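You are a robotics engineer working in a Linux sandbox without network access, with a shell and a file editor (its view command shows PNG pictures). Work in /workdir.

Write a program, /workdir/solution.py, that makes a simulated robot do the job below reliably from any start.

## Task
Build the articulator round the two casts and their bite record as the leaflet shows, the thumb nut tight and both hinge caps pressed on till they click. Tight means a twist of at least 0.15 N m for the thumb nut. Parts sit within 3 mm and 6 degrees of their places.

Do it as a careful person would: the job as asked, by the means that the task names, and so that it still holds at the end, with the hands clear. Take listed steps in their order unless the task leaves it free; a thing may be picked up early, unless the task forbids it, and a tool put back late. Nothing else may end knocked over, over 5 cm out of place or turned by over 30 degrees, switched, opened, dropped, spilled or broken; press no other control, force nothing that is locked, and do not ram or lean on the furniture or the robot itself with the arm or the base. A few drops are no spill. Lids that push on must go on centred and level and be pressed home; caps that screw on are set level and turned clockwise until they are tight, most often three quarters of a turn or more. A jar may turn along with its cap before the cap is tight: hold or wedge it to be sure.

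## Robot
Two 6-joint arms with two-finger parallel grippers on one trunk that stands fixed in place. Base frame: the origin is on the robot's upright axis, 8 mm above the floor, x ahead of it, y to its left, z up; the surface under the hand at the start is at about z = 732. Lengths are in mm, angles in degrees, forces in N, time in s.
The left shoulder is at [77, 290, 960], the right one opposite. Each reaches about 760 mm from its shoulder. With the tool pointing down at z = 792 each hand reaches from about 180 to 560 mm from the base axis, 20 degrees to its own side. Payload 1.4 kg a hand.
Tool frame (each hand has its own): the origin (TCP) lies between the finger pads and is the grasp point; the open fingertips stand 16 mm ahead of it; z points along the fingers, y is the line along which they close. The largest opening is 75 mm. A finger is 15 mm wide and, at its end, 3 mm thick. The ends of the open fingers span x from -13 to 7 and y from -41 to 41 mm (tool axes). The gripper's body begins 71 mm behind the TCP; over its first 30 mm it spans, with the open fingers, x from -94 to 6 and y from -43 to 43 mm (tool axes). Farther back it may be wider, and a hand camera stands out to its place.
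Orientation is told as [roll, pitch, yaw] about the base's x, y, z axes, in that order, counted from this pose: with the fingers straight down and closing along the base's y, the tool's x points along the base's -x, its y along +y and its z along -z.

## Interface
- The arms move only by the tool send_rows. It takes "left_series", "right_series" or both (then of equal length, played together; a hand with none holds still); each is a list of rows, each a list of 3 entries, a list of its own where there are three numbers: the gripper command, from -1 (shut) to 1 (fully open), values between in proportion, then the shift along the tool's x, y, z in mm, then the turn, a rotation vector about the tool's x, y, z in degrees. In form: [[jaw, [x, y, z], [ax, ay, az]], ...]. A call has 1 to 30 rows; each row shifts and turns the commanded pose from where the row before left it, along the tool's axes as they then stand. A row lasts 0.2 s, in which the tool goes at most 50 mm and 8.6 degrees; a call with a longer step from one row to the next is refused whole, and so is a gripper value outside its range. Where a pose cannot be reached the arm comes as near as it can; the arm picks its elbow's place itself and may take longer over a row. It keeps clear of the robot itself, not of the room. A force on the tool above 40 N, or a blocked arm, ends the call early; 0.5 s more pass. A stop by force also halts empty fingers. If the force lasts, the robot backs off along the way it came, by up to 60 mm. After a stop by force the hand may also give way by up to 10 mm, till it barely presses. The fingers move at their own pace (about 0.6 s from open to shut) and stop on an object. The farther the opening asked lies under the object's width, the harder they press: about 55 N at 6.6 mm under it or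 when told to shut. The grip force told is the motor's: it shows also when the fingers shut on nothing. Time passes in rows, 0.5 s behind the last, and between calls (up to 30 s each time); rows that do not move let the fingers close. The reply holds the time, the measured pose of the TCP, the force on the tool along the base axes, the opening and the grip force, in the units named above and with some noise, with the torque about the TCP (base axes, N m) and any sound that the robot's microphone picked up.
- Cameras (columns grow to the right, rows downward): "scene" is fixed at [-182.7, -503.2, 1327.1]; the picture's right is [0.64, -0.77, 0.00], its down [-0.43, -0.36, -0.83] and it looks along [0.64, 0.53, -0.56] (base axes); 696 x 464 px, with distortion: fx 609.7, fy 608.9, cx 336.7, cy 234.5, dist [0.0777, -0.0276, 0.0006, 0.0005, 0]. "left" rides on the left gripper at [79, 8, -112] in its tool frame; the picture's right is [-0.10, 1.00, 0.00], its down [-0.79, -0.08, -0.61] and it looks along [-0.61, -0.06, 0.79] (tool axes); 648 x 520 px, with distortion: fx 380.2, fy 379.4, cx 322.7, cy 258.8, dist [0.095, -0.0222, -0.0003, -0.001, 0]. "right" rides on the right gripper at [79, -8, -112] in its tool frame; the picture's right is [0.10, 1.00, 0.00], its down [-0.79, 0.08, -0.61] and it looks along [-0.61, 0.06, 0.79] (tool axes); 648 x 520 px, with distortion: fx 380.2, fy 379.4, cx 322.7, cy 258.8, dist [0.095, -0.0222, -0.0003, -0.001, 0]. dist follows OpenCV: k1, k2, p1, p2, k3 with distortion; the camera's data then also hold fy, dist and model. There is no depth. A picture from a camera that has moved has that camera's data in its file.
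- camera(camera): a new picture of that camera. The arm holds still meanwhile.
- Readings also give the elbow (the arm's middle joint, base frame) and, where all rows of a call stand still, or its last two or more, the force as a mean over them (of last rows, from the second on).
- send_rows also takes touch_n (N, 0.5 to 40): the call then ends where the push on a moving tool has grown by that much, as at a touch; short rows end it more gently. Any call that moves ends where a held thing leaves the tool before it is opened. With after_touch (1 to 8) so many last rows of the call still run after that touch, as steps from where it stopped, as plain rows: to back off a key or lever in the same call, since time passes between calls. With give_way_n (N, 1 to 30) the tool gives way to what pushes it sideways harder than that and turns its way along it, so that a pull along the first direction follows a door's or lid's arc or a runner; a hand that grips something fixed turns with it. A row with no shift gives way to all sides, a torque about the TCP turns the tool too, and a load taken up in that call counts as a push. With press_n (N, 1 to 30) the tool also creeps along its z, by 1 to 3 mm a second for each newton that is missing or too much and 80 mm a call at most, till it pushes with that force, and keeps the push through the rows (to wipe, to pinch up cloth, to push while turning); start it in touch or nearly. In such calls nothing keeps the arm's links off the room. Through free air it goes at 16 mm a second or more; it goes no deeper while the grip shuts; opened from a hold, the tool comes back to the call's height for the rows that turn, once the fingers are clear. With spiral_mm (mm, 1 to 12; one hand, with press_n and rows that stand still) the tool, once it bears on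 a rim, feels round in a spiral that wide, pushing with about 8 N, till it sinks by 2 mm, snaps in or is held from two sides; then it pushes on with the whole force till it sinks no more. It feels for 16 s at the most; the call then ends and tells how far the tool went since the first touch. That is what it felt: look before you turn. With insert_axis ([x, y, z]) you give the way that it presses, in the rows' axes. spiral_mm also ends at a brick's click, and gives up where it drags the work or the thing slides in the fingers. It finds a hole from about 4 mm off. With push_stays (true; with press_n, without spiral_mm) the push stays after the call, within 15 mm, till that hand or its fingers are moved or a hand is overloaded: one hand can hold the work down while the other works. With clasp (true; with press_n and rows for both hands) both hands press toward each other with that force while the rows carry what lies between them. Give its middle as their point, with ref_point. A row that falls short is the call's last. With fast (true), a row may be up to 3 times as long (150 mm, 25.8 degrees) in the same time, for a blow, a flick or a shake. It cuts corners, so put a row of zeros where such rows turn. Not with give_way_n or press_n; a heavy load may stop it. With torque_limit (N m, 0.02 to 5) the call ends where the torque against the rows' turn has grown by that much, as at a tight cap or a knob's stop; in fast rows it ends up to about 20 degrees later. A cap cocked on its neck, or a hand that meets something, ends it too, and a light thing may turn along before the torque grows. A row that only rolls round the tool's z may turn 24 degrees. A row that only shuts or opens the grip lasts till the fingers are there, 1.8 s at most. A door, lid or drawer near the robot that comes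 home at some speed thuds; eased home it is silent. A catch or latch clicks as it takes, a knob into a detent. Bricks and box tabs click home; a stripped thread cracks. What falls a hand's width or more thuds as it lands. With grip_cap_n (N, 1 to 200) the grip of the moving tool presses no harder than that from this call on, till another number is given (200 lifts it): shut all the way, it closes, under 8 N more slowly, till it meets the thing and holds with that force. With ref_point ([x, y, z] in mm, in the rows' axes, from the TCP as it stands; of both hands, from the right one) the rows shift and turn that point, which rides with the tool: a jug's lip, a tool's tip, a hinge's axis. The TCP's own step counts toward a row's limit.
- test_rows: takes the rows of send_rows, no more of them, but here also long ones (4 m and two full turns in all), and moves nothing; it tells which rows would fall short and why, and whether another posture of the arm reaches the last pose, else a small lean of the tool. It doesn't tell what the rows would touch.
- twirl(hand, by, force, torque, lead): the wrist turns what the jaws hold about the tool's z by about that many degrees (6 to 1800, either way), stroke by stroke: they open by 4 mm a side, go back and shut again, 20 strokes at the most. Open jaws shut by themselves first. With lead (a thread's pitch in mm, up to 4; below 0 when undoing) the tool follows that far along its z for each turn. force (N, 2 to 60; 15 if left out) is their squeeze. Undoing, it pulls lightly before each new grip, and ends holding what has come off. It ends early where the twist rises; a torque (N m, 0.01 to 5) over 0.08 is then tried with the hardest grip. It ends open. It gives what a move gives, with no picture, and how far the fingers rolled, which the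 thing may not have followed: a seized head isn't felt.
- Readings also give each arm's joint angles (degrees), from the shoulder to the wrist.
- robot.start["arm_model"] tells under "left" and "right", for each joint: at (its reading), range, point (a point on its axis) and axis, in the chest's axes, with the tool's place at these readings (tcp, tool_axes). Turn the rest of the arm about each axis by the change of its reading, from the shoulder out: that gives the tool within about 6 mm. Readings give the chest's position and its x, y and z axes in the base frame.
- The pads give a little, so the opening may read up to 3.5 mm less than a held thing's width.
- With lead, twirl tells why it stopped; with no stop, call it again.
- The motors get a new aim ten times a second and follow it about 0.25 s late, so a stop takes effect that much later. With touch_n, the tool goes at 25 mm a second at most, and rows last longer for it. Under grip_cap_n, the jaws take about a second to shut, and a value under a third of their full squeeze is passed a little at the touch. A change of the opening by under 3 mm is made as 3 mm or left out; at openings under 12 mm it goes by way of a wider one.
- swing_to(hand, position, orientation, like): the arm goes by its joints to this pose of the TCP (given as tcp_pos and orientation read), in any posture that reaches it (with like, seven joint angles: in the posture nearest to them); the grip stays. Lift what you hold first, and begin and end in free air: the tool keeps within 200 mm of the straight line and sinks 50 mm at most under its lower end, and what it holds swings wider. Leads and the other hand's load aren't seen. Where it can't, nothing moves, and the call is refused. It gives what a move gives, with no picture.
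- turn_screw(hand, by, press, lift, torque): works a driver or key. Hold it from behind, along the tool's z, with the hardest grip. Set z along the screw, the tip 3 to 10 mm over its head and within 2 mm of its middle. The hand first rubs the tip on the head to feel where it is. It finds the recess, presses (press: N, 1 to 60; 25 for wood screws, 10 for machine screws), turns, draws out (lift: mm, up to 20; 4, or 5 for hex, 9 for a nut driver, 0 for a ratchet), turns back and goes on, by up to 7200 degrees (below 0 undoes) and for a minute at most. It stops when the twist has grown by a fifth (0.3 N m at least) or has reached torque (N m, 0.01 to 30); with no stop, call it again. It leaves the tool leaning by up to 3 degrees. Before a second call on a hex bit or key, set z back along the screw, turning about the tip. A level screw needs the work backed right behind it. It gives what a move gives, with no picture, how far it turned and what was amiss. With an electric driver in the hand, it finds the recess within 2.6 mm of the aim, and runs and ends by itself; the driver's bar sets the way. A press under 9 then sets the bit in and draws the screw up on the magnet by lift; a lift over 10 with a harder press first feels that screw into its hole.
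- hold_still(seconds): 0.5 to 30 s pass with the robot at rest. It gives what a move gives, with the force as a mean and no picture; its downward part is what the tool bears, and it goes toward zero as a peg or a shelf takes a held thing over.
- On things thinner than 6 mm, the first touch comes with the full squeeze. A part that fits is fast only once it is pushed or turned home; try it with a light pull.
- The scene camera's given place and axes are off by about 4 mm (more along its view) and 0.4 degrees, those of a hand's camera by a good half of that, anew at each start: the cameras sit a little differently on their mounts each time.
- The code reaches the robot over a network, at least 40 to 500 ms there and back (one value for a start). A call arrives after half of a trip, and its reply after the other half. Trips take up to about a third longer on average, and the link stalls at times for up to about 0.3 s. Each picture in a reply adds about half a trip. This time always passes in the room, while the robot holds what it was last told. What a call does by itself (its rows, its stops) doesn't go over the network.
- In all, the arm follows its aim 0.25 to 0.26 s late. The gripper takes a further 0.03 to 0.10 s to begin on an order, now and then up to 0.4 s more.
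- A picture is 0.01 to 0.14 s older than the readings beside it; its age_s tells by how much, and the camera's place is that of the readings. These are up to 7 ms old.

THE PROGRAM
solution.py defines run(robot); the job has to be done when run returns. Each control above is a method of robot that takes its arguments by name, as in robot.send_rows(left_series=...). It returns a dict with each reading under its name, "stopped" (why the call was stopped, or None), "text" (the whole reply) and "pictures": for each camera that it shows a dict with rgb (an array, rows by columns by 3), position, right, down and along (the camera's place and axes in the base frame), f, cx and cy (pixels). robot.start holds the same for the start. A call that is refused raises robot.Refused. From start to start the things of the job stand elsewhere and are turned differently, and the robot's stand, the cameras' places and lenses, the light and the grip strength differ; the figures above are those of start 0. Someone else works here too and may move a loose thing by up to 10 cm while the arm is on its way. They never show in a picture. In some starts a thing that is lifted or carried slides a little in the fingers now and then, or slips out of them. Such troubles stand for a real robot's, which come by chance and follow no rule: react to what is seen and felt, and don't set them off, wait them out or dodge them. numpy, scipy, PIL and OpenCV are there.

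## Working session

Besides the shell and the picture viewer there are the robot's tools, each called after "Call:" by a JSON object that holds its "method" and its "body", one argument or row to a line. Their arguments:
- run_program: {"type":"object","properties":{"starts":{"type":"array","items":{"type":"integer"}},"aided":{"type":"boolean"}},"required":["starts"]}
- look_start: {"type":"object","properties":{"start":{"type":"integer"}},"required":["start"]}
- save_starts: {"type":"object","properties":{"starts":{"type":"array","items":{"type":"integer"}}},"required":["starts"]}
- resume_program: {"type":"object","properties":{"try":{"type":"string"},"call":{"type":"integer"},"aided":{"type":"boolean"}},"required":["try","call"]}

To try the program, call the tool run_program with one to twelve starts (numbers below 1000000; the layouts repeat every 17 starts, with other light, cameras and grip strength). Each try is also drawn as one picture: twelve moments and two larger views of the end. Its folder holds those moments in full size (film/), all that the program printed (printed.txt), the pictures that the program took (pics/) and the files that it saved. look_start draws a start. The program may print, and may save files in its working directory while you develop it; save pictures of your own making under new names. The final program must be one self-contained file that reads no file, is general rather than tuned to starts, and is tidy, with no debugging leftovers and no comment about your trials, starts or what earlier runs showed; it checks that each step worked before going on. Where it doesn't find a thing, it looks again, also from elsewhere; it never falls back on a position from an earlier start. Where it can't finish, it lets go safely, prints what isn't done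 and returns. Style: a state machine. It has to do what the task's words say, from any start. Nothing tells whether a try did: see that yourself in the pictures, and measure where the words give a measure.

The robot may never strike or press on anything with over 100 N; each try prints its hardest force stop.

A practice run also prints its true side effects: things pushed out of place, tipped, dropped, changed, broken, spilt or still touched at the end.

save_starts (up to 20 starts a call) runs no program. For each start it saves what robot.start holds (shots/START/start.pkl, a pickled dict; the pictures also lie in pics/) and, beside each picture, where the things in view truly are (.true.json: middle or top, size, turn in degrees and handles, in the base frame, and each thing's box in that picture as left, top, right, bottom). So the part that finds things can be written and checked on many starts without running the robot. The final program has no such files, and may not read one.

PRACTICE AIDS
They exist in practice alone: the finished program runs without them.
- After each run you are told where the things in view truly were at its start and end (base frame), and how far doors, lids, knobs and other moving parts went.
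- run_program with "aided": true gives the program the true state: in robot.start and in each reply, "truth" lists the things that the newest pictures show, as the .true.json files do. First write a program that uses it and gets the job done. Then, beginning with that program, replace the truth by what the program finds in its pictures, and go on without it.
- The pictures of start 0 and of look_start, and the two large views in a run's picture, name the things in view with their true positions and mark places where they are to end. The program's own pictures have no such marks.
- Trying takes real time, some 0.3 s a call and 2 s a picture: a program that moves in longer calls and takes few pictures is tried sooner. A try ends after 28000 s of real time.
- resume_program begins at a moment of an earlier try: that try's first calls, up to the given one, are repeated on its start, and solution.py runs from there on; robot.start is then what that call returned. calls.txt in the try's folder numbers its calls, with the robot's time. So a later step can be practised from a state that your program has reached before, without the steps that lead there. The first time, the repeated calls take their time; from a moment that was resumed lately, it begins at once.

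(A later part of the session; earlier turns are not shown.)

```bash
cd /workdir && cat src/d_view.py src/e_kinematics.py
```

```text
# ---------------------------------------------------------------------------
# Pictures, and fitting a shape's edges to them
# ---------------------------------------------------------------------------

HUES = {"blue": (220, 16, 0.45, 1), "yellow": (42, 12, 0.33, 0.66), "purple": (288, 24, 0.33, 1), "red": (3, 12, 0.5, 1),
        "green": (122, 38, 0.15, 0.5), "brass": (40, 12, 0.62, 1), "wood": (29, 8, 0.38, 0.7), "ivory": (33, 20, 0.08, 0.18)}
VIVID = (2.2 * np.eye(3) - 1.2 / 3).astype(np.float32)
EDGE_VARIANCE = 4.0
CHANCE = 0.4        # how well an edge is matched where it speaks neither for a pose nor against it
SEARCH_PAD = 100


def ramp(values, zero, one):
    return np.clip((values - zero) / (one - zero), 0, 1)


def padded(image, value):
    return cv2.copyMakeBorder(image, *[SEARCH_PAD] * 4, cv2.BORDER_CONSTANT, value=value)


def edge_maps(image):
    """How clearly an edge runs through each pixel, for eight directions."""
    smooth = cv2.GaussianBlur(cv2.transform(image, VIVID), (0, 0), 0.8)
    total = np.ones((1, 3))
    dx, dy = (cv2.Sobel(smooth, cv2.CV_32F, *d) for d in ((1, 0), (0, 1)))
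    xx, xy, yy = (cv2.transform(product, total) for product in (dx * dx, dx * dy, dy * dy))
    strength = xx + yy + 3 * (16 + 0.027 * cv2.transform(smooth, total)) ** 2
    cosine, sine, maps = (xx - yy) / strength, 2 * xy / strength, []
    for angle in np.arange(8) * np.pi / 4:
        aligned = np.maximum(cv2.addWeighted(cosine, np.cos(angle), sine, np.sin(angle), 0), 0)
        maps.append(padded(cv2.blur(cv2.dilate(aligned * aligned * aligned, np.ones((3, 3))), (3, 3)), 0.2))
    return maps


def direction_bins(normals):
    return np.round(np.arctan2(normals[:, 1], normals[:, 0]) / np.pi * 8).astype(int) % 8


class View:
    """One picture. All points are in the camera's own axes."""

    def __init__(self, picture):
        self.rgb = np.ascontiguousarray(picture["rgb"])
        self.height, self.width = self.rgb.shape[:2]
        self.focal = np.array([picture["f"], picture.get("fy", picture["f"])])
        self.centre = np.array([picture["cx"], picture["cy"]])
        self.dist = np.array(picture.get("dist", np.zeros(5)), float)
        axes = np.column_stack([picture[k] for k in ("right", "down", "along")])
        self.told = pose(picture["position"], Rotation.from_matrix(axes).as_matrix())
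        self.image = cv2.GaussianBlur(self.rgb.astype(np.float32), (0, 0), 0.6)
        self.colours = {}

    def tones(self):
        """Hue, saturation and brightness, with the bench as the neutral colour of brightness 1."""
        pixels = self.image[::6, ::6].reshape(-1, 3)
        plain = pixels[(pixels.min(1) > 0.75 * pixels.max(1)) & (pixels[:, 1] > 0.6 * np.percentile(pixels, 85))]
        bench = np.median(plain if len(plain) > 50 else pixels, 0) + 1
        return cv2.split(cv2.cvtColor(cv2.GaussianBlur(self.image, (0, 0), 0.6) / bench, cv2.COLOR_RGB2HSV))

    def colour(self, name):
        """How well each pixel matches a colour, from 0 to 1."""
        if name not in self.colours:
            hue, saturation, brightness = self.tones
            if name == "black":
                match = ramp(brightness, 0.6, 0.4) * ramp(saturation * brightness, 0.16, 0.08)
            else:
                middle, width, least, most = HUES[name]
                match = (ramp(np.abs(wrap(hue - middle)), 1.5 * width, 0.7 * width) * ramp(brightness, 0.15, 0.3)
                         * ramp(saturation, 0.6 * least, least) * ramp(saturation, most + 0.12, most))
            if name == "ivory":
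                match = np.maximum(match * ramp(brightness, 0.5, 0.7), ramp(brightness, 1.1, 1.4) * ramp(saturation, 0.35, 0.25))
            self.colours[name] = match.astype(np.float32)
        return self.colours[name]

    def edges(self):
        return edge_maps(self.image)

    def project(self, points):
        x, y = (points[..., i] / np.maximum(points[..., 2], 1.0) for i in (0, 1))
        k1, k2, p1, p2 = self.dist[:4]
        r2 = np.minimum(x * x + y * y, 2.0)
        gain = 1 + k1 * r2 + k2 * r2 * r2
        return np.stack([x * gain + 2 * p1 * x * y + p2 * (r2 + 2 * x * x),
                         y * gain + p1 * (r2 + 2 * y * y) + 2 * p2 * x * y], -1) * self.focal + self.centre

    def rays(self, pixels):
        flat = ((np.asarray(pixels, float) - self.centre) / self.focal).reshape(-1, 1, 2)
        flat = cv2.undistortPoints(flat, np.eye(3), self.dist).reshape(-1, 2)
        return unit(np.c_[flat, np.ones(len(flat))])

    def inside(self, pixels, margin=4):
        return ((pixels > margin) & (pixels < np.array([self.width, self.height]) - 1 - margin)).all(-1)

    def sample(self, pixels, image=None):
        image = self.image if image is None else image
        return cv2.remap(image, pixels.astype(np.float32), None, cv2.INTER_LINEAR, borderMode=cv2.BORDER_REPLICATE)


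class Outline:
    """The edges of a shape as they should show in a view, and the steps of colour found across them."""

    def __init__(self, view, shape, at, screens=(), reach=6):
        points, tangents, outward, weight, contour = shape.seen_from(inverse(at)[:3, 3])
        placed = apply(at, points)
        self.whole = weight[contour].sum()
        keep = view.inside(view.project(placed)) & (placed[:, 2] > 20)
        beside = placed + 0.008 * placed[:, 2:] * (outward @ at[:3, :3].T)
        tested = np.vstack([placed - 1.5 * unit(placed), beside - 3.5 * unit(beside)])
        keep &= ~hidden(screens, np.zeros(3), tested).reshape(2, -1).any(0)
        self.view, self.points, self.weight, self.contour = view, points[keep], weight[keep], contour[keep]
        self.pixels = view.project(placed[keep])
        along = view.project(apply(at, self.points + 0.5 * tangents[keep])) - self.pixels
        self.normals = unit(along)[:, ::-1] * [1, -1]
        out = view.project(apply(at, self.points + 0.5 * outward[keep])) - self.pixels
        self.normals *= np.where((self.normals * out).sum(1) < 0, -1, 1)[:, None]
        self.length = norm(along) * 2 * shape.spacing
        if reach and len(self.points) > 8:
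            self.find_steps(unit(along), reach, shape.colour)

    def find_steps(self, along, reach, colour):
        offsets = np.arange(-reach - 2, reach + 2.01, 0.5)
        line = self.pixels[:, None] + offsets[:, None] * self.normals[:, None]
        profile = sum(self.view.sample(line + k * along[:, None]) for k in (-1.5, 0, 1.5)) / 3
        step = norm((profile[:, 4:] - profile[:, :-4]) @ VIVID)
        before, here, after = step[:, :-2], step[:, 1:-1], step[:, 2:]
        peak = (here >= before) & (here > after)
        where = offsets[3:-3] + 0.25 * (after - before) / np.maximum(2 * here - before - after, 1e-6)
        contrast = here / (5.0 + 0.02 * profile[:, 3:-3].mean(2))
        strength = np.where(peak, np.clip(contrast - 0.8, 0, None), 0)
        if colour:
            match = self.view.sample(line, self.view.colour(colour))
            change = np.abs(match[:, 6:] - match[:, :-6])
            strength[self.contour] *= (0.1 + 1.5 * change).clip(0, 1)[self.contour]
        best = np.argsort(-strength, 1)[:, :4]
        self.strength = np.take_along_axis(strength, best, 1)
        self.steps = np.where(self.strength > 0, np.take_along_axis(where, best, 1), 99.0)

    def misses(self, at, scale):
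        """For each sample the distance in pixels to its likeliest step, and how clear that step is."""
        moved = ((self.view.project(apply(at, self.points)) - self.pixels) * self.normals).sum(1)
        miss = self.steps - moved[:, None]
        best = np.argmax(np.sqrt(self.strength) / (1 + (miss / (1.0 + scale)) ** 2) ** 2, 1)[:, None]
        strength = np.take_along_axis(self.strength, best, 1)[:, 0]
        return np.take_along_axis(miss, best, 1)[:, 0], strength ** 2 / (strength ** 2 + 1.0)

    def slopes(self, at):
        """Pixels that each sample moves along its normal per unit twist of the shape."""
        placed = apply(at, self.points)
        here = self.view.project(placed)
        slope = np.stack([((self.view.project(placed + 0.1 * at[:3, i]) - here) * self.normals).sum(1) / 0.1
                          for i in range(3)], 1)
        return np.c_[slope, np.cross(self.points, slope)]

    def variants(self, at, doubt):
        """The pixels that the doubt spans, and poses within it that change the outline's form, not just its place."""
        root = np.linalg.cholesky(doubt)
        slopes = self.slopes(at) @ root
        warps = slopes - self.normals @ np.linalg.lstsq(self.normals, slopes, rcond=None)[0]
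        _, sizes, modes = np.linalg.svd(warps / np.sqrt(len(warps)), full_matrices=False)
        counts = np.minimum(1.3 * sizes[:3], (4, 2, 1)).astype(int)
        steps = np.array(list(itertools.product(*(np.arange(-n, n + 1) * 2 / size for n, size in zip(counts, sizes)))))
        return np.percentile(norm(slopes), 85), [at @ from_twist(root @ (step @ modes[:3])) for step in steps[norm(steps) < 2.7]]


class Fit:
    """A shape's pose in a view, from a guess and that guess's covariance (a twist in the shape's axes)."""

    def __init__(self, view, shape, guess, doubt, screens=(), reach=6, start=None):
        self.at = guess if start is None else start
        self.score = self.seen = self.support = self.merit = self.evidence = 0.0
        self.information, self.pull = np.zeros((6, 6)), np.zeros(6)
        prior = np.linalg.inv(doubt)
        scale = reach / 2
        while True:
            self.outline = outline = Outline(view, shape, self.at, screens, max(3, round(2 * scale)))
            if len(outline.points) <= 8:
                return
            slopes = outline.slopes(self.at)
            last = scale < 0.8
            for _ in range(5):
                miss, clear = outline.misses(self.at, scale)
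                weight = outline.weight * clear * np.minimum(outline.length, 6) / EDGE_VARIANCE
                weight = weight / (1 + (miss / (1.5 * scale)) ** 2) ** 2
                self.information, pull = slopes.T @ (weight[:, None] * slopes), slopes.T @ (weight * miss)
                trust = min(1.0, 1.0 / scale ** 2)
                step = np.linalg.solve(trust * self.information + prior,
                                       trust * pull - prior @ to_twist(inverse(guess) @ self.at))
                self.at = self.at @ from_twist(step)
                self.pull = pull - self.information @ step
                scale = max(0.7, scale * 0.85)
            if last:
                break
        miss, clear = outline.misses(self.at, scale)
        share = outline.weight * outline.contour
        self.seen = share.sum() / outline.whole
        self.support = (share * clear * (np.abs(miss) < 1.3)).sum()
        self.score = self.support / max(share.sum(), 1e-6)
        stray = to_twist(inverse(guess) @ self.at)
        matched = clear / (1 + (miss / 1.3) ** 4)
        self.merit = np.average(matched, weights=outline.weight) - 0.002 * min(stray @ prior @ stray, 50)
        self.evidence = (matched - CHANCE) @ (np.sqrt(outline.weight) * np.minimum(outline.length, 6))


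def screens_of(shape, at):
    """A shape's solids in the axes that its pose is given in."""
    back = inverse(at)
    return [planes @ back for planes in shape.solids]


def search(view, shape, guesses, screens=(), reach=24, colour=None, keep=1):
    """Slides each guess over the picture; gives the best (score, pose) by edges and by colour."""
    maps, pad, found = view.edges, SEARCH_PAD, []
    if colour is not None:
        colour = padded(view.colour(colour), 0.3)
    shifts = np.arange(-reach, reach + 1, 2)
    penalty = 0.05 * (shifts[:, None] ** 2 + shifts ** 2) / reach ** 2

    def window(image, pixel):
        x, y = pixel
        return image[y - reach:y + reach + 1:2, x - reach:x + reach + 1:2]

    for guess in guesses:
        outline = Outline(view, shape, guess, screens, None)
        chosen = np.flatnonzero(outline.contour)
        if len(chosen) < 10:
            continue
        chosen = chosen[::max(1, len(chosen) // 90)]
        pixels, normals, weight = outline.pixels[chosen] + pad, outline.normals[chosen], outline.weight[chosen]
        bins = direction_bins(normals)
        score = sum(w * window(maps[b], p) for w, b, p in zip(weight, bins, np.round(pixels).astype(int)))
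        if colour is not None:
            inner, outer = (np.round(pixels + k * normals).astype(int) for k in (-3, 3))
            score = 0.5 * score + sum(w * (0.5 * window(colour, a) - 0.25 * window(colour, b))
                                      for w, a, b in zip(weight, inner, outer))
        score = score / weight.sum() - penalty
        row, column = np.unravel_index(np.argmax(score), score.shape)
        middle = pixels.mean(0) - pad
        before, after = view.rays([middle, middle + [shifts[column], shifts[row]]])
        found.append((float(score[row, column]), from_twist(np.r_[0, 0, 0, np.cross(before, after)]) @ guess))
    return sorted(found, key=lambda item: -item[0])[:keep]


# ---------------------------------------------------------------------------
# The arms' kinematics
# ---------------------------------------------------------------------------

SIDE = {"left": 1, "right": -1}
SHOULDER = np.array([60.0, 300.0, 960.0])
SHOULDER_OFFSET, UPPER_ARM, FOREARM, ELBOW_OFFSET, WRIST = 20.0, 264.0, 245.0, 60.0, 74.0
TOOL = np.array([44.0, 0.0, 166.3])
JOINT_LOW = np.array([-140, -20, 24, -84, 8, -114])
JOINT_HIGH = np.array([160, 112, 150, 84, 172, 114])


def chain(hand, joints):
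    """A point on each joint's axis, the axes, and the tool's pose."""
    side = SIDE[hand]
    turned = rot("z", -side * joints[0])
    upper, fore, wrist = (turned @ rot("y", angle) for angle in np.cumsum(joints[1:4]))
    tool = wrist @ rot("x", -side * (joints[4] - 90)) @ rot("z", -side * joints[5])
    points = np.cumsum([SHOULDER * [1, side, 1], SHOULDER_OFFSET * turned[:, 0], UPPER_ARM * upper[:, 2],
                        fore @ [-ELBOW_OFFSET, 0, FOREARM], WRIST * wrist[:, 2], np.zeros(3)], 0)
    axes = np.array([-side * UP, *[turned[:, 1]] * 3, -side * wrist[:, 0], -side * tool[:, 2]])
    return points, axes, pose(points[5] + tool @ TOOL, tool)


def forward(hand, joints):
    return chain(hand, joints)[2]


def backward(hand, tool):
    """The joint angles for a pose of the tool; out of reach, the elbow comes out past its limit."""
    side = SIDE[hand]
    x, y, z = tool[:3, 3] - tool[:3, :3] @ TOOL - SHOULDER * [1, side, 1]
    heading = np.arctan2(y, x)
    local = rot("z", -np.degrees(heading)) @ tool[:3, :3]
    pitch = np.arctan2(local[0, 2], local[2, 2]) % (2 * np.pi)
    out, up = np.hypot(x, y) - SHOULDER_OFFSET - WRIST * np.sin(pitch), z - WRIST * np.cos(pitch)
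    fore = np.hypot(FOREARM, ELBOW_OFFSET)
    bend = np.arccos(min(1.0, max(-1.0, (out ** 2 + up ** 2 - UPPER_ARM ** 2 - fore ** 2) / (2 * UPPER_ARM * fore))))
    shoulder = np.arctan2(out, up) - np.arctan2(fore * np.sin(bend), UPPER_ARM + fore * np.cos(bend))
    elbow = bend + np.arctan2(ELBOW_OFFSET, FOREARM)
    return np.degrees([-side * heading, shoulder, elbow, pitch - shoulder - elbow,
                       np.pi / 2 + side * np.arcsin(min(1.0, max(-1.0, local[1, 2]))),
                       -side * np.arctan2(local[1, 0], local[1, 1])])


def leeway(joints):
    return min((joints - JOINT_LOW).min(), (JOINT_HIGH - joints).min())


def levers(joints):
    """How much of the arm's own weight bends each joint, roughly from -1 to 1."""
    upper, fore, wrist = np.radians(np.cumsum(joints[1:4]))
    beyond_elbow = FOREARM * np.sin(fore) - ELBOW_OFFSET * np.cos(fore) + WRIST * np.sin(wrist)
    return np.array([0, (1.3 * UPPER_ARM * np.sin(upper) + beyond_elbow) / 500, beyond_elbow / 250, np.sin(wrist),
                     np.cos(np.radians(joints[4])) * np.cos(wrist), 0])


def joint_torques(hand, joints, force, point):
    """N m at each joint for the tool to exert a force at a point."""
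    points, axes, _ = chain(hand, joints)
    return (np.cross(point - points, force) * axes).sum(1) / 1000
```

```bash
cd /workdir && cat src/f_belief.py src/g_hand.py; cat dev/wrapper.py dev/x_drop.py dev/build.py dev/ed.py dev/snap.py
```

```text
# ---------------------------------------------------------------------------
# What is known: one Kalman filter over the arms' errors and all poses
# ---------------------------------------------------------------------------

class Belief:
    def __init__(self):
        self.slots, self.doubt = {}, np.zeros((0, 0))

    def loosen(self, node, doubt, keep=0.0):
        """Forgets what is known of a node but for the share keep, and adds the doubt."""
        if node not in self.slots:
            self.slots[node] = slice(len(self.doubt), len(self.doubt) + len(doubt))
            self.doubt = np.pad(self.doubt, (0, len(doubt)))
        slot = self.slots[node]
        self.doubt[slot] *= keep
        self.doubt[:, slot] *= keep
        self.doubt[slot, slot] += doubt

    def relation(self, observer, node):
        """The node's pose in the observer's axes, and its slopes with respect to all errors."""
        slopes = np.zeros((6, len(self.doubt)))
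        for sign, end in ((1, node), (-1, observer)):
            for link, slope in end.slopes():
                slopes[:, self.slots[link]] += sign * slope
        placed = node.placed
        return inverse(observer.placed) @ placed, adjoint(inverse(placed)) @ slopes

    def expect(self, observer, node):
        at, slopes = self.relation(observer, node)
        return at, slopes @ self.doubt @ slopes.T

    def learn(self, observer, node, at, information, pull=0.0, floor=0.0):
        total = np.zeros(len(self.doubt))
        for _ in range(2):
            expected, slopes = self.relation(observer, node)
            shared = self.doubt @ slopes.T
            gain = shared @ np.linalg.inv(np.eye(6) + information @ (slopes @ shared + floor))
            step = gain @ (information @ (to_twist(inverse(expected) @ at) + slopes @ total) + pull) - total
            for link, slot in self.slots.items():
                link.correct(step[slot])
            total += step
        self.doubt -= gain @ information @ shared.T
        self.doubt = (self.doubt + self.doubt.T) / 2


class Node:
    """A pose that rides on a parent's pose."""

    def __init__(self, belief, parent, rest, doubt):
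        self.belief = belief
        self.attach(parent, rest, doubt)

    def attach(self, parent, rest, doubt):
        self.parent, self.rest = parent, rest
        self.belief.loosen(self, doubt)

    @property
    def placed(self):
        return self.parent.placed @ self.rest if self.parent else self.rest

    def slopes(self):
        return [(self, adjoint(self.placed))] + (self.parent.slopes() if self.parent else [])

    def correct(self, step):
        self.rest = self.rest @ from_twist(step)


class Errors:
    def __init__(self, belief, values, deviations):
        self.values = np.array(values, float)
        belief.loosen(self, np.diag(np.square(deviations)))

    def correct(self, step):
        self.values += step


JOINT_OFFSET = (0.6, 0.6, 0.8, 2.5, 2.5, 3.0)
JOINT_SAG = np.array([0, 0.2, 0, 0.3, 0, 0])
JOINT_PLAY = np.array([0.12, 0.05, 0.02, 0.03, 0.08, 0.05])
JOINT_WOBBLE = np.array([0.07, 0.08, 0.1, 0.15, 0.15, 0.2])


class Linkage:
    """Where an arm's tool truly is, from the motors' readings."""

    def __init__(self, belief, hand, joints):
        self.belief, self.hand, self.joints, self.play = belief, hand, joints, np.zeros(6)
        self.base = Errors(belief, np.zeros(3), np.full(3, 8.0))
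        self.offset = Errors(belief, np.zeros(6), JOINT_OFFSET)
        self.sag = Errors(belief, JOINT_SAG, np.full(6, 0.3))
        self.wobble = Errors(belief, np.zeros(6), JOINT_WOBBLE)

    def follow(self, joints):
        step = joints - self.joints
        self.joints, self.play = joints, np.clip(self.play - step, -JOINT_PLAY, JOINT_PLAY)
        keep = 0.97 * np.exp(-np.abs(step).sum() / 40)
        self.wobble.values *= keep
        self.belief.loosen(self.wobble, np.diag(JOINT_WOBBLE ** 2) * (1 - keep ** 2), keep)

    def error(self, joints):
        return self.offset.values + self.sag.values * levers(joints) + self.wobble.values + self.play

    def tool_at(self, joints):
        return shifted(forward(self.hand, joints + self.error(joints)), self.base.values)

    def joints_for(self, tool):
        joints = backward(self.hand, shifted(tool, -self.base.values))
        return joints - self.error(joints - self.offset.values)

    @property
    def placed(self):
        return self.tool_at(self.joints)

    def twists(self, joints):
        """The tool's twist in the base's axes for a degree of each joint."""
        points, axes, _ = chain(self.hand, joints + self.error(joints))
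        return np.radians(np.c_[np.cross(points + self.base.values, axes), axes].T)

    def slopes(self):
        twists = self.twists(self.joints)
        return [(self.base, np.eye(6, 3)), (self.offset, twists), (self.wobble, twists),
                (self.sag, twists * levers(self.joints))]


# ---------------------------------------------------------------------------
# Moving a soft arm exactly: commands lead the joints by their friction and load
# ---------------------------------------------------------------------------

class Setback(Exception):
    """A step did not work."""


CAMERA_MOUNT = {"left": from_twist([80.49, 7.14, -111.49, -0.4973, -0.54676, 1.60152]),
                "right": from_twist([79.49, -6.96, -111.98, -0.53443, -0.48377, 1.41511])}
STIFFNESS = np.radians([80, 80, 80, 10, 10, 10])              # N m per degree
FRICTION = np.array([0.3, 1.35, 0.72, 0.62, 0.6, 0.6])        # degrees that a moving joint trails
SMALLEST_STEP = np.array([0.25, 0.17, 0.6, 0.14, 0.15, 0.5])  # degrees; smaller steps are lost in stick and slip


class Hand:
    def __init__(self, robot, belief, name):
        self.robot, self.name = robot, name
        self.reply = robot.start
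        self.linkage = Linkage(belief, name, self.read_joints())
        self.tool = Node(belief, self.linkage, np.eye(4), spread(0.5, 0.1))
        self.camera = Node(belief, self.tool, CAMERA_MOUNT[name], spread(2.5, 0.25))
        self.told_mount = inverse(self.read_pose()) @ View(robot.start["pictures"][name]).told
        self.command, self.load, self.friction = self.joints, np.zeros(6), FRICTION
        self.opening, self.squeeze = WIDE_OPEN, 30.0
        self.in_step, self.sounds = False, []
        self.other = None

    def reading(self, what):
        return np.array(self.reply[f"{self.name}_{what}"], float)

    def read_pose(self):
        turn = Rotation.from_euler("xyz", self.reading("orientation"), degrees=True)
        return pose(self.reading("tcp_pos"), turn.as_matrix() @ DOWNWARD)

    def read_joints(self):
        """The joint angles, with the rounding of their readings taken out by way of the pose's."""
        joints, told = np.delete(self.reading("joint angles"), 2), self.read_pose()
        points, axes, tool = chain(self.name, joints)
        slopes = np.c_[np.radians(np.cross(axes, tool[:3, 3] - points)), axes, np.eye(6)].T
        misses = np.r_[told[:3, 3] - tool[:3, 3], np.degrees(to_twist(told @ inverse(tool))[3:]), np.zeros(6)]
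        return joints + np.linalg.lstsq(slopes, misses, rcond=None)[0]

    @property
    def joints(self):
        return self.linkage.joints

    @property
    def gap(self):
        return float(self.reading("finger_gap"))

    @property
    def blocked(self):
        return norm(self.reading("ft_force")) > 12

    def joints_for(self, tool):
        return self.linkage.joints_for(tool @ inverse(self.tool.rest))

    def tool_at(self, joints):
        return self.linkage.tool_at(joints) @ self.tool.rest

    def take(self, reply):
        self.reply = reply
        self.sounds += re.findall("snap|click|pop", str(reply.get("heard")))
        self.linkage.follow(self.read_joints())

    def picture(self):
        view = View(self.robot.camera(camera=self.name)["pictures"][self.name])
        self.linkage.follow(backward(self.name, view.told @ inverse(self.told_mount)))
        return view

    def synchronise(self):
        """Makes the commanded pose a known one; rows only tell steps from it."""
        if self.in_step:
            return
        here = self.read_pose()
        try:
            self.take(self.robot.swing_to(hand=self.name, position=self.reading("tcp_pos").tolist(),
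                                          orientation=self.reading("orientation").tolist()))
            self.in_step = True
        except self.robot.Refused:
            return
        self.command = backward(self.name, here)

    def rows_to(self, command):
        for count in itertools.count(1):
            poses = [forward(self.name, joints) for joints in np.linspace(self.command, command, count + 1)]
            steps = np.array([to_twist(inverse(a) @ b) for a, b in zip(poses, poses[1:])])
            if norm(steps[:, :3]).max() < 48 and norm(steps[:, 3:]).max() < np.radians(8.4):
                self.command, jaw = command, 2 * self.opening / WIDE_OPEN - 1
                return [[jaw, step[:3].tolist(), np.degrees(step[3:]).tolist()] for step in steps]

    def send(self, commands, **options):
        rows = [row for command in commands for row in self.rows_to(command)]
        for first in range(0, len(rows), 30):
            series = {f"{self.name}_series": rows[first:first + 30]}
            self.take(self.robot.send_rows(**series, grip_cap_n=self.squeeze, **options))
            reasons = [f"{key}: {text}" for key, text in self.reply.items()
                       if text and (key.startswith("stopped") or "out of reach" in key)]
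            if reasons:
                self.command, self.in_step = self.joints, False
                raise Setback(reasons[0])

    def follow(self, path, push=0.0, point=PAD, free=True, **options):
        """Goes through these joint angles and comes to rest, all the while pushing down at a point of the tool."""
        before, path = self.joints, np.vstack([self.joints, path, *[path[-1]] * 3])
        way = np.tanh(np.diff(path[:-3], axis=0) / 0.02)
        lead = self.friction * np.vstack([0.8 * way[0], way, way[-1], way[-1], 0.4 * way[-1]])
        if push:
            lead += [self.lead_for(joints, point, -push * UP) for joints in path]
        self.send(path + self.load + lead, **options)
        if free and not self.blocked:
            steady = np.abs(way[-3:].mean(0)) > 0.95
            short = np.clip(path[-1] - self.joints, -1, 1) * steady * np.where(np.abs(path[-1] - before) > 1.5, 1, 0.6)
            self.load = np.clip(self.load + 0.55 * short, -2.5, 2.5)
            self.friction = np.clip(self.friction + 0.15 * short * way[-1], 0.7 * FRICTION, 1.6 * FRICTION)

    def line(self, start, goal, pace):
        """Joint angles along a straight way between two sets of them, pace mm apart."""
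        a, b = self.tool_at(start), self.tool_at(goal)
        count = int(max(norm(b[:3, 3] - a[:3, 3]), 4 * np.abs(goal - start).max()) / pace) + 1
        swung = np.linspace(start, goal, count + 1)[1:]
        straight = np.array([self.joints_for(pose(position, self.tool_at(joints)[:3, :3]))
                             for joints, position in zip(swung, np.linspace(a[:3, 3], b[:3, 3], count + 1)[1:])])
        return straight if min(map(leeway, straight)) > -1 else swung

    def glide(self, goal, pace=8.0, free=True):
        joints = self.joints_for(goal)
        if leeway(joints) < -4:
            raise Setback("the arm does not reach there")
        self.follow(self.line(self.joints, joints, pace), free=free)

    def missing(self, goal, point):
        """The shift of a point of the tool, and the turn, that would bring the tool to the goal."""
        here = self.tool.placed
        return np.r_[apply(goal, point) - apply(here, point), to_twist(goal @ inverse(here))[3:]]

    def lead_for(self, joints, point, force, twist=0.0):
        """The lead of the joints for a force at a point of the tool and a twist about the upright."""
        torques = joint_torques(self.name, joints, force, apply(forward(self.name, joints), point))
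        return (torques + twist * chain(self.name, joints)[1][:, 2]) / STIFFNESS

    def step_to(self, goal, point, slack=1.0):
        """The joints' step to a goal near by; where the elbow or the trunk joint would jump, the wrist makes up for it."""
        twists = self.linkage.twists(self.joints)
        twists[:3] += np.cross(twists[3:].T, apply(self.tool.placed, point)).T
        weights, missing, moving = np.array([1, 1, 0.6, 30, 30, 50]), self.missing(goal, point), np.ones(6, bool)
        for joint in (2, 0, 0):
            step = np.linalg.lstsq(weights[:, None] * twists * moving, weights * missing, rcond=1e-6)[0]
            moving[joint] = abs(step[joint]) > SMALLEST_STEP[joint]
        moving &= np.abs(step) > SMALLEST_STEP * [1, slack, 1, slack, slack, slack]
        return moving * (step + np.sign(step) * JOINT_PLAY + self.linkage.play)

    def creep(self, goal, point, push=0.0, free=True):
        path = np.linspace(self.joints, self.joints + self.step_to(goal, point), 3)[1:]
        self.follow(path, push, point, free)

    def settle(self, goal, point=PAD, slack=1.0):
        for _ in range(6):
            step = self.step_to(goal, point, slack)
            if not step.any():
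                return
            if np.abs(step).max() > 3:
                self.glide(goal)
            else:
                self.creep(goal, point)
            if self.blocked:
                self.relax()
                raise Setback("the hand has met something")

    def lean(self, path, push, point=PAD, twist=0.0):
        """Aims at these joint angles in turn, pushing down at a point of the tool and twisting clockwise."""
        commands = [joints + self.load + self.lead_for(joints, point, -push * UP, -twist) for joints in path]
        self.send(commands if len(commands) > 1 else [(self.command + commands[0]) / 2, commands[0]])

    def relax(self):
        self.lean([self.joints], 0.0)

    def set_jaws(self, opening, squeeze=None):
        self.opening, self.squeeze = float(np.clip(opening, 0, WIDE_OPEN)), squeeze or self.squeeze
        self.send([self.command] * (3 if opening else 7))


# ---- development wrapper: logging only ----
import pickle, time, traceback, io, os
np.set_printoptions(suppress=True, linewidth=220, precision=2)
RESUME = None
_log = []
_T0 = time.process_time()
def log(*a):
    _log.append(' '.join(('%.2f' % x if isinstance(x, float) else str(x)) for x in a))
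def tw(a):
    return to_twist(a) * [1, 1, 1, 57.3, 57.3, 57.3]
class Spy:
    def __init__(s, robot):
        s.r = robot; s.start = robot.start; s.Refused = robot.Refused; s.n = 0; s.pics = 0; s.calls = []; s.truth = {}; s.clock = 0; s.last = robot.start
    def __getattr__(s, name):
        f = getattr(s.r, name)
        def g(**k):
            try: rep = f(**k)
            except s.Refused as e:
                log('   REFUSED', name, e); raise
            s.n += 1; s.pics += name == 'camera'
            s.calls.append((name, k, {a: b for a, b in rep.items() if a != 'pictures'}))
            if name == 'camera': s.truth = rep.get('truth', [])
            if 'clock' in rep: s.clock = rep['clock']; s.last = rep
            odd = {a: b for a, b in rep.items() if b and not a.startswith(('left_', 'right_', 'chest', 'left joints', 'right joints')) and a not in ('text', 'truth', 'pictures', 'clock')}
            if odd: log('   #%d' % s.n, name, odd)
            return rep
        return g
_study = Sight.study; _fit = Sight.fit; _learn = Sight.learn; _track = Sight.track
def study(s):
    s.fits = {}; s.learned = {}; t = time.process_time()
    before = {x: (x.found, s.belief.expect(s.camera, x)[0]) for x in s.world.things if x.parent}
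    _study(s); out = s.confirmed
    spy = s.world.robot
    im = (255 * (s.view.rgb[..., ::-1] / 255.) ** .8).astype(np.uint8); im = cv2.resize(im, None, fx=1.5, fy=1.5, interpolation=cv2.INTER_CUBIC)
    words = []
    for x, f in {**s.fits, **s.learned}.items():
        if f.seen < 0.2: continue
        words.append('%s%s %d/%d' % ('' if x in out else '!', ('+' if x in out and not before.get(x, [0])[0] else '') + x.name[0] + x.name.split()[-1][:3], f.score * 100, f.seen * 100))
        o = f.outline; miss, clear = o.misses(f.at, .7)
        for p, m, c in zip(s.view.project(apply(f.at, o.points)), miss, clear):
            q = (p + .5) * 1.5 - .5
            cv2.circle(im, (int(q[0] * 16), int(q[1] * 16)), 9, ((0, 255, 0) if x in out else (0, 255, 255)) if abs(m) < 1 and c > .3 else (0, 0, 255), -1, cv2.LINE_AA, 4)
    cv2.imwrite('v%04d.jpg' % spy.n, im[::-1, ::-1], [cv2.IMWRITE_JPEG_QUALITY, 88])
    log('  look #%d p%d %s %.1fs' % (spy.n, spy.pics, s.hand.name[0], time.process_time() - t), ', '.join(words))
    for x in (s.world.frame, JOB.part):
        if x in out and x in before: log('      surprise', x.name, tw(inverse(before[x][1]) @ s.belief.expect(s.camera, x)[0]))
    if JOB.part and JOB.part.kind is NUT and not JOB.held and JOB.part.parent is s.world.frame: log('      NUT', *[tw(inverse(s.world.frame.placed @ x.seat) @ x.placed).round(1) for x in (JOB.part, s.world.named['arm'], s.world.named['upper cast'], s.world.named['bite record'])])
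    if JOB.held: log('      to target', tw(inverse(JOB.target) @ JOB.part.placed))
    return out
def fit(s, thing, *a):
    f = _fit(s, thing, *a)
    if not a: s.fits[thing] = f
    return f
def learn(s, thing, f):
    s.learned[thing] = f; return _learn(s, thing, f)
Sight.study, Sight.fit, Sight.learn = study, fit, learn
_creep = Hand.creep; _follow = Hand.follow; _jaws = Hand.set_jaws
D6 = np.array([1, 1, 1, 57.3, 57.3, 57.3])
def creep(s, goal, point, push=0.0, free=True, **k):
    a = s.missing(goal, point) * D6; q = s.joints; _creep(s, goal, point, push, free, **k)
    log('    creep #%d' % s.robot.n, a.round(1), '->', (s.missing(goal, point) * D6).round(1), 'dq', (s.joints - q).round(2), 'F', s.reading('ft_force'), *(['push %.1f h %.2f' % (push, JOB.height)] if JOB.held and not free else []))
def follow(s, path, *a, **k):
    _follow(s, path, *a, **k)
    if len(path) > 2: log('    follow #%d' % s.robot.n, s.name[0], len(path), s.tool.placed[:3, 3].round(0), 'q', s.joints.round(0), 'err', s.joints - path[-1], 'load', s.load, 'fr', s.friction)
_send = Hand.send
def send(s, c, **k):
    import sys
    who = sys._getframe(2).f_code.co_name; a = s.tool.placed; _send(s, c, **k)
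    if who in ('tighten', 'press'): log('    %s #%d' % (who, s.robot.n), 'moved', (-s.missing(a, PAD) * D6).round(1), 'lag6 %.2f' % (s.command - s.joints - s.load)[5], 'F', s.reading('ft_force'), 'T', s.reading('torque'), s.gap)
Hand.send = send
def jaws(s, *a, **k):
    _jaws(s, *a, **k); log('    jaws #%d' % s.robot.n, a, s.gap, s.reading('grip_force'), 'F', s.reading('ft_force'))
Hand.creep, Hand.follow, Hand.set_jaws = creep, follow, jaws
_CONST = lambda: {k: v for k, v in globals().items() if isinstance(v, (Kind, type)) and getattr(v, '__module__', None) == Kind.__module__}
class _P(pickle.Pickler):
    def persistent_id(s, o):
        if isinstance(o, Spy): return 'robot'
        if not hasattr(s, 'ids'):
            s.ids = {id(v): k for k, v in _CONST().items()}; s.ids.update({id(v.shape): k + '.shape' for k, v in _CONST().items() if isinstance(v, Kind)})
        return s.ids.get(id(o))
class _U(pickle.Unpickler):
    def persistent_load(s, k): return s.spy if k == 'robot' else eval(k)
def snapshot(job, name):
    for h in job.world.hands: h.reply = {k: v for k, v in h.reply.items() if k != 'pictures'}
    with open('s%04d_%s.pkl' % (job.robot.n, name), 'wb') as f: _P(f, 1).dump(job)
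def _state(name):
    f = getattr(Job, name)
    @functools.wraps(f)
    def g(s):
        log('%s %s #%d t=%.0f cpu=%.0f' % (name.upper(), s.part.name if s.part else '', s.robot.n, s.robot.clock, time.process_time() - _T0))
        if name in SNAP: snapshot(s, name)
        try: out = f(s)
        except Exception as e:
            log('  SETBACK', repr(e)); raise
        finally: open('log.txt', 'w').write('\n'.join(_log) + '\n')
        if name == 'plan' and s.move: log('   ', s.move.hand.name, s.move.grip, 'tilt %.0f cost %.1f' % (np.degrees(np.arcsin(-s.move.pick[2, 0])), s.move.cost), 'stopover' if s.move.stopover else '')
        if name == 'verify': log('    seat error', tw(inverse(s.world.frame.placed @ s.part.seat) @ s.part.placed))
        if name in ('survey', 'finish'):
            for x in s.world.things: log('   ', x.name, x.found, x.done, x.middle.round(1), '%.1f %.1f' % (wrap(yaw_of(x.placed) - 90), tilt_of(x.placed)))
            if name == 'finish':
                for x in s.world.parts: log('    MISFIT', x.name, tw(inverse(s.world.place_of(x)) @ x.placed).round(1))
            log('    bench', s.world.bench.placed[2, 3])
        return out
    setattr(Job, name, g)
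SNAP = ('choose', 'lift', 'insert', 'tighten', 'recover', 'inspect')
STATES = 'prepare survey search choose plan approach grip lift carry insert true_up release verify reach_nut grip_nut straighten_cast slacken tighten open_nut centre_arm press check_cap put_down recover inspect finish'.split()
def run(robot):
    global JOB
    for n in STATES:
        if hasattr(Job, n): _state(n)
    spy = Spy(robot); pickle.dump({k: v for k, v in robot.start.items() if k != 'pictures'}, open('start.pkl', 'wb'))
    try:
        if RESUME:
            u = _U(open(RESUME, 'rb')); u.spy = spy; JOB = u.load()
            n, name = os.path.basename(RESUME)[1:-4].split('_', 1); spy.n = int(n)
            JOB.prepare = getattr(JOB, name)
        else: JOB = Job(spy)
        JOB.run()
    except Exception: log(traceback.format_exc()); print(traceback.format_exc()[-700:])
    open('log.txt', 'w').write('\n'.join(_log) + '\n'); pickle.dump(spy.calls, open('calls.pkl', 'wb'))
    print('calls %d pics %d clock %.0f cpu %.0f' % (spy.n, spy.pics, spy.clock, time.process_time() - _T0))
import random
def choose(self):
    w=self.world;rng=random.Random(int(w.frame.middle[0]*1000))
    for part in sorted(w.parts,key=lambda p:p.name not in IN_STAND):
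        if not part.found: continue
        try:
            self.part=part
            h=Planner(w,part).holds(part.placed);self.move=Planner.join(h,h)
            if self.move.hand is None: continue
            self.approach();self.grip();hand=self.hand
            up=rng.choice((50,80,80,120));self.rise(up+20*(part.name in IN_STAND))
            grid=apply(w.site,np.array(list(itertools.product(np.arange(-120,100,20),np.arange(-400,401,20),[0]))))
            free=np.min([(np.c_[grid+8*UP,np.ones(len(grid))]@p.T).max(1) for p in Room(w,hand,part).things],0)
            spots=grid[(free>35)&(norm((grid-part.middle)[:,:2])>50)&(grid[:,1]*SIDE[hand.name]>-100)];s=spots[np.argmin(norm(spots-part.middle)+.5*norm(spots[:,:2]-[380,0]))]
            path=hand.line(hand.joints,np.clip(hand.joints_for(shifted(hand.tool.placed,(s-part.middle)*[1,1,0])),JOINT_LOW+2,JOINT_HIGH-2),18)
            rows=[r for q in list(path)+[path[-1]]*2 for r in hand.rows_to(q+hand.load)]
            hand.opening=min(hand.gap+5,75)
            for r in rows[-3:]: r[0]=2*hand.opening/75-1
            hand.take(self.robot.send_rows(**{hand.name+'_series':rows}))
            where=np.r_[part.middle[:2],w.bench.placed[2,3]]
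            part.attach(w.bench,inverse(w.bench.placed)@part.placed,ANYWHERE);part.found=False
            self.rise(30);snapshot(self,'dropped');t=[]
            for seen in itertools.islice(self.look_round(where),2):
                t+=[x for x in self.robot.truth if x['name'].split()[-1]==part.name.split()[-1] and part.name.split()[0] in x['name']+' left right arm' and norm(x['centre']-where)<150]
            t=min(t,key=lambda x:norm(x['centre']-where),default=None)
            print(part.name,up,t and (round(norm((t['centre']-where)[:2])),round(t['centre'][2]-where[2]),t['tilt']),part.found,end='; ')
        except (Setback,self.robot.Refused) as e:
            print(part.name,e,end='; ')
            if self.held: part.attach(w.bench,inverse(w.bench.placed)@part.placed,ANYWHERE);part.found=False
            self.hand.synchronise();self.hand.set_jaws(75);self.rise(40)
    snapshot(self,'alldropped')
    for _ in self.look_over_bench(w.hands): pass
Job.choose=choose;SNAP=()
"""python3 dev/build.py [final] [extra.py ...]: concatenates src (and the dev wrapper) into solution.py"""
import glob,sys
text=''.join(open(f).read().rstrip('\n')+'\n\n\n' for f in sorted(glob.glob('/workdir/src/*.py')))
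if 'final' not in sys.argv:
    text+=open('/workdir/dev/wrapper.py').read()
    for f in sys.argv[1:]: text+='\n\n'+open(f).read()
open('/workdir/solution.py','w').write(text.rstrip('\n')+'\n')
compile(text,'solution.py','exec');print(text.count('\n'),'lines')
def _path(p): return '/workdir/'+(p if '/' in p else 'src/'+p)
def sub(p,a,b):
    s=open(_path(p)).read()
    if s.count(a)!=1: return print('EDIT FAILED',p,s.count(a),a[:70])
    open(_path(p),'w').write(s.replace(a,b))
def between(p,a,b,new):
    """replaces from a up to (not including) b; b None = end of file"""
    s=open(_path(p)).read()
    if s.count(a)!=1 or (b and b not in s[s.index(a)+1:]): return print('EDIT FAILED',p,s.count(a),a[:70])
    i=s.index(a);j=s.index(b,i+1) if b else len(s)
    open(_path(p),'w').write(s[:i]+new+s[j:])
"""from snap import * ; job=load('runs/X/s....pkl')"""
import sys,os,glob,json,re,pickle,time
os.environ['OPENBLAS_NUM_THREADS']='1'
text=''.join(open(f).read()+'\n' for f in sorted(glob.glob('/workdir/src/*.py')))+open('/workdir/dev/wrapper.py').read()
open('/tmp/all.py','w').write(text);exec(compile(text,'/tmp/all.py','exec'))
def pic(f):
    d=json.load(open(f[:-3]+'json'));d['rgb']=cv2.imread(f)[...,::-1];return d
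class Fake:
    Refused=RuntimeError;pics=0;clock=0;truth=[];n=0
    def camera(s,camera): return {'pictures':{camera:pic(s.file)}}
def load(f):
    u=_U(open(os.path.join('/workdir',f),'rb'));u.spy=Fake();j=u.load();globals()['JOB']=j
    for h in j.world.hands: h.sounds=[]
    return j
```

```bash
cd /workdir && grep -n -A28 "^PRESS right cap" runs/025_start4/log.txt | cut -c1-210 | head -70
```

```text
1249:PRESS right cap #763 t=1494 cpu=140
1250-    follow #764 r 23 [ 314. -393. 1015.] q [-20. -13. 108.  60.  90.  -0.] err [-0.36 -0.32  0.45  0.21 -0.16 -0.13] load [-0.03 -0.37 -0.32 -0.35 -0.05  0.07] fr [0.22 1.32 0.86 0.96 0.57 0.67]
1251-    jaws #765 (43.0,) 42.60 0.0 F [-0.7 -1.  -2. ]
1252-    follow #766 l 4 [ 270.  377. 1000.] q [-20. -19. 116.  65.  90.   0.] err [ 0.11 -0.12 -0.31  0.19 -0.07  0.19] load [ 0.14  0.4  -0.03 -0.05  0.24  0.24] fr [0.24 1.14 0.88 0.75 0.67 0.55]
1253-    follow #767 l 17 [467.  78. 901.] q [28. 33. 80. 46. 89. -2.] err [-0.14  0.07  0.2  -0.12 -0.14  0.08] load [ 0.22  0.36 -0.14  0.02  0.28  0.2 ] fr [0.26 1.13 0.91 0.76 0.65 0.57]
1254-    follow #768 l 8 [521.  48. 904.] q [28. 50. 51. 58. 89. -1.] err [-0.15  0.21 -0.69  0.52 -0.04  0.14] load [ 0.22  0.24  0.25 -0.27  0.28  0.2 ] fr [0.26 1.09 0.81 0.69 0.65 0.57]
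1255-  look #769 p152 l 0.4s llea 78/23, ssta 95/97, !rpos 42/55, aarm 56/28, rcap 97/100, ipin 94/85
1256-      surprise right cap [-0.72 -0.64  0.28 -0.32  0.23 -0.17]
1257-    jaws #770 (0, 30) 0.00 0.0 F [-2.6  1.6  0.4]
1258-    creep #772 [ 3.9 -0.9  4.1 -0.4 -0.8  0. ] -> [-0.9  0.3  1.9 -0.3  0.4 -0.1] dq [ 0.04  0.08 -0.29 -0.82  0.6   0.02] F [-1.3  1.1 -1. ]
1259-    creep #773 [-0.9  0.3  1.9 -0.3  0.4 -0.1] -> [-0.1 -0.1  2.1 -0.4  0.2 -0.1] dq [-0.04  0.02 -0.01  0.28 -0.06 -0.02] F [-2.7  1.4 -1.2]
1260-    creep #774 [-0.1 -0.1 -1.9 -0.4  0.2 -0.1] -> [-0.3 -0.  -1.7 -0.4  0.2 -0.1] dq [-0.    0.09 -0.09  0.01  0.   -0.  ] F [-2.9  1.6 -0.3]
1261-    creep #775 [-0.3 -0.  -4.2 -0.4  0.2 -0.1] -> [-0.9  0.4 -3.3 -0.3  0.3 -0.1] dq [ 0.03 -0.11  0.3  -0.5   0.01  0.01] F [-0.1  0.7  0.8]
1262-    press #776 moved [-1.1  0.6 -1.1  0.1  0.3 -0. ] lag6 0.07 F [-1.5 -0.4  3. ] T [ 0.01 -0.04  0.02] 0.00
1263-    press #777 moved [-0.6  0.3 -0.9  0.1  0.2 -0. ] lag6 0.02 F [ 0.6 -0.1  6.7] T [ 0.   -0.04  0.01] 0.00
1264-    press #778 moved [-0.8  0.6 -1.1  0.2  0.2 -0. ] lag6 0.05 F [ 0.6 -0.9 12.3] T [-0.01 -0.05  0.01] 0.00
1265-   #779 send_rows {'stopped': 'stopped in row 2 (left hand): the force on the tool passed its limit at 40 N (the readings are from after the stop); the commanded pose is now the measured one', 'heard': 'sn
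1266-  SETBACK Setback('stopped: stopped in row 2 (left hand): the force on the tool passed its limit at 40 N (the readings are from after the stop); the commanded pose is now the measured one')
1267-RECOVER right cap #779 t=1532 cpu=140
1268-   #780 swing_to {'stops so far': '1, the hardest at 40 N'}
1269-   #781 send_rows {'stops so far': '1, the hardest at 40 N'}
1270-    jaws #781 (16.0,) 16.10 0.0 F [0.5 0.8 0.4]
1271-   #782 send_rows {'stops so far': '1, the hardest at 40 N'}
1272-    follow #782 l 6 [519.  45. 912.] q [29. 50. 48. 60. 90. -1.] err [ 0.06  0.3   0.27 -0.47 -0.    0.03] load [ 0.18  0.05 -0.44  0.19  0.21  0.17] fr [0.25 1.09 0.78 0.71 0.63 0.57]
1273-SEARCH right cap #782 t=1537 cpu=140
1274-   #783 send_rows {'stops so far': '1, the hardest at 40 N'}
1275-    jaws #783 (75.0,) 74.90 0.1 F [-2.2  1.1 -1.2]
1276-   #784 send_rows {'stops so far': '1, the hardest at 40 N'}
1277-    follow #784 l 6 [464. 118. 982.] q [ 20.  22.  80.  53.  74. -29.] err [ 0.46 -0.08 -0.38  0.28  0.56  0.38] load [-0.07  0.1  -0.23  0.04 -0.09 -0.04] fr [0.32 1.08 0.84 0.76 0.72 0.63]
```

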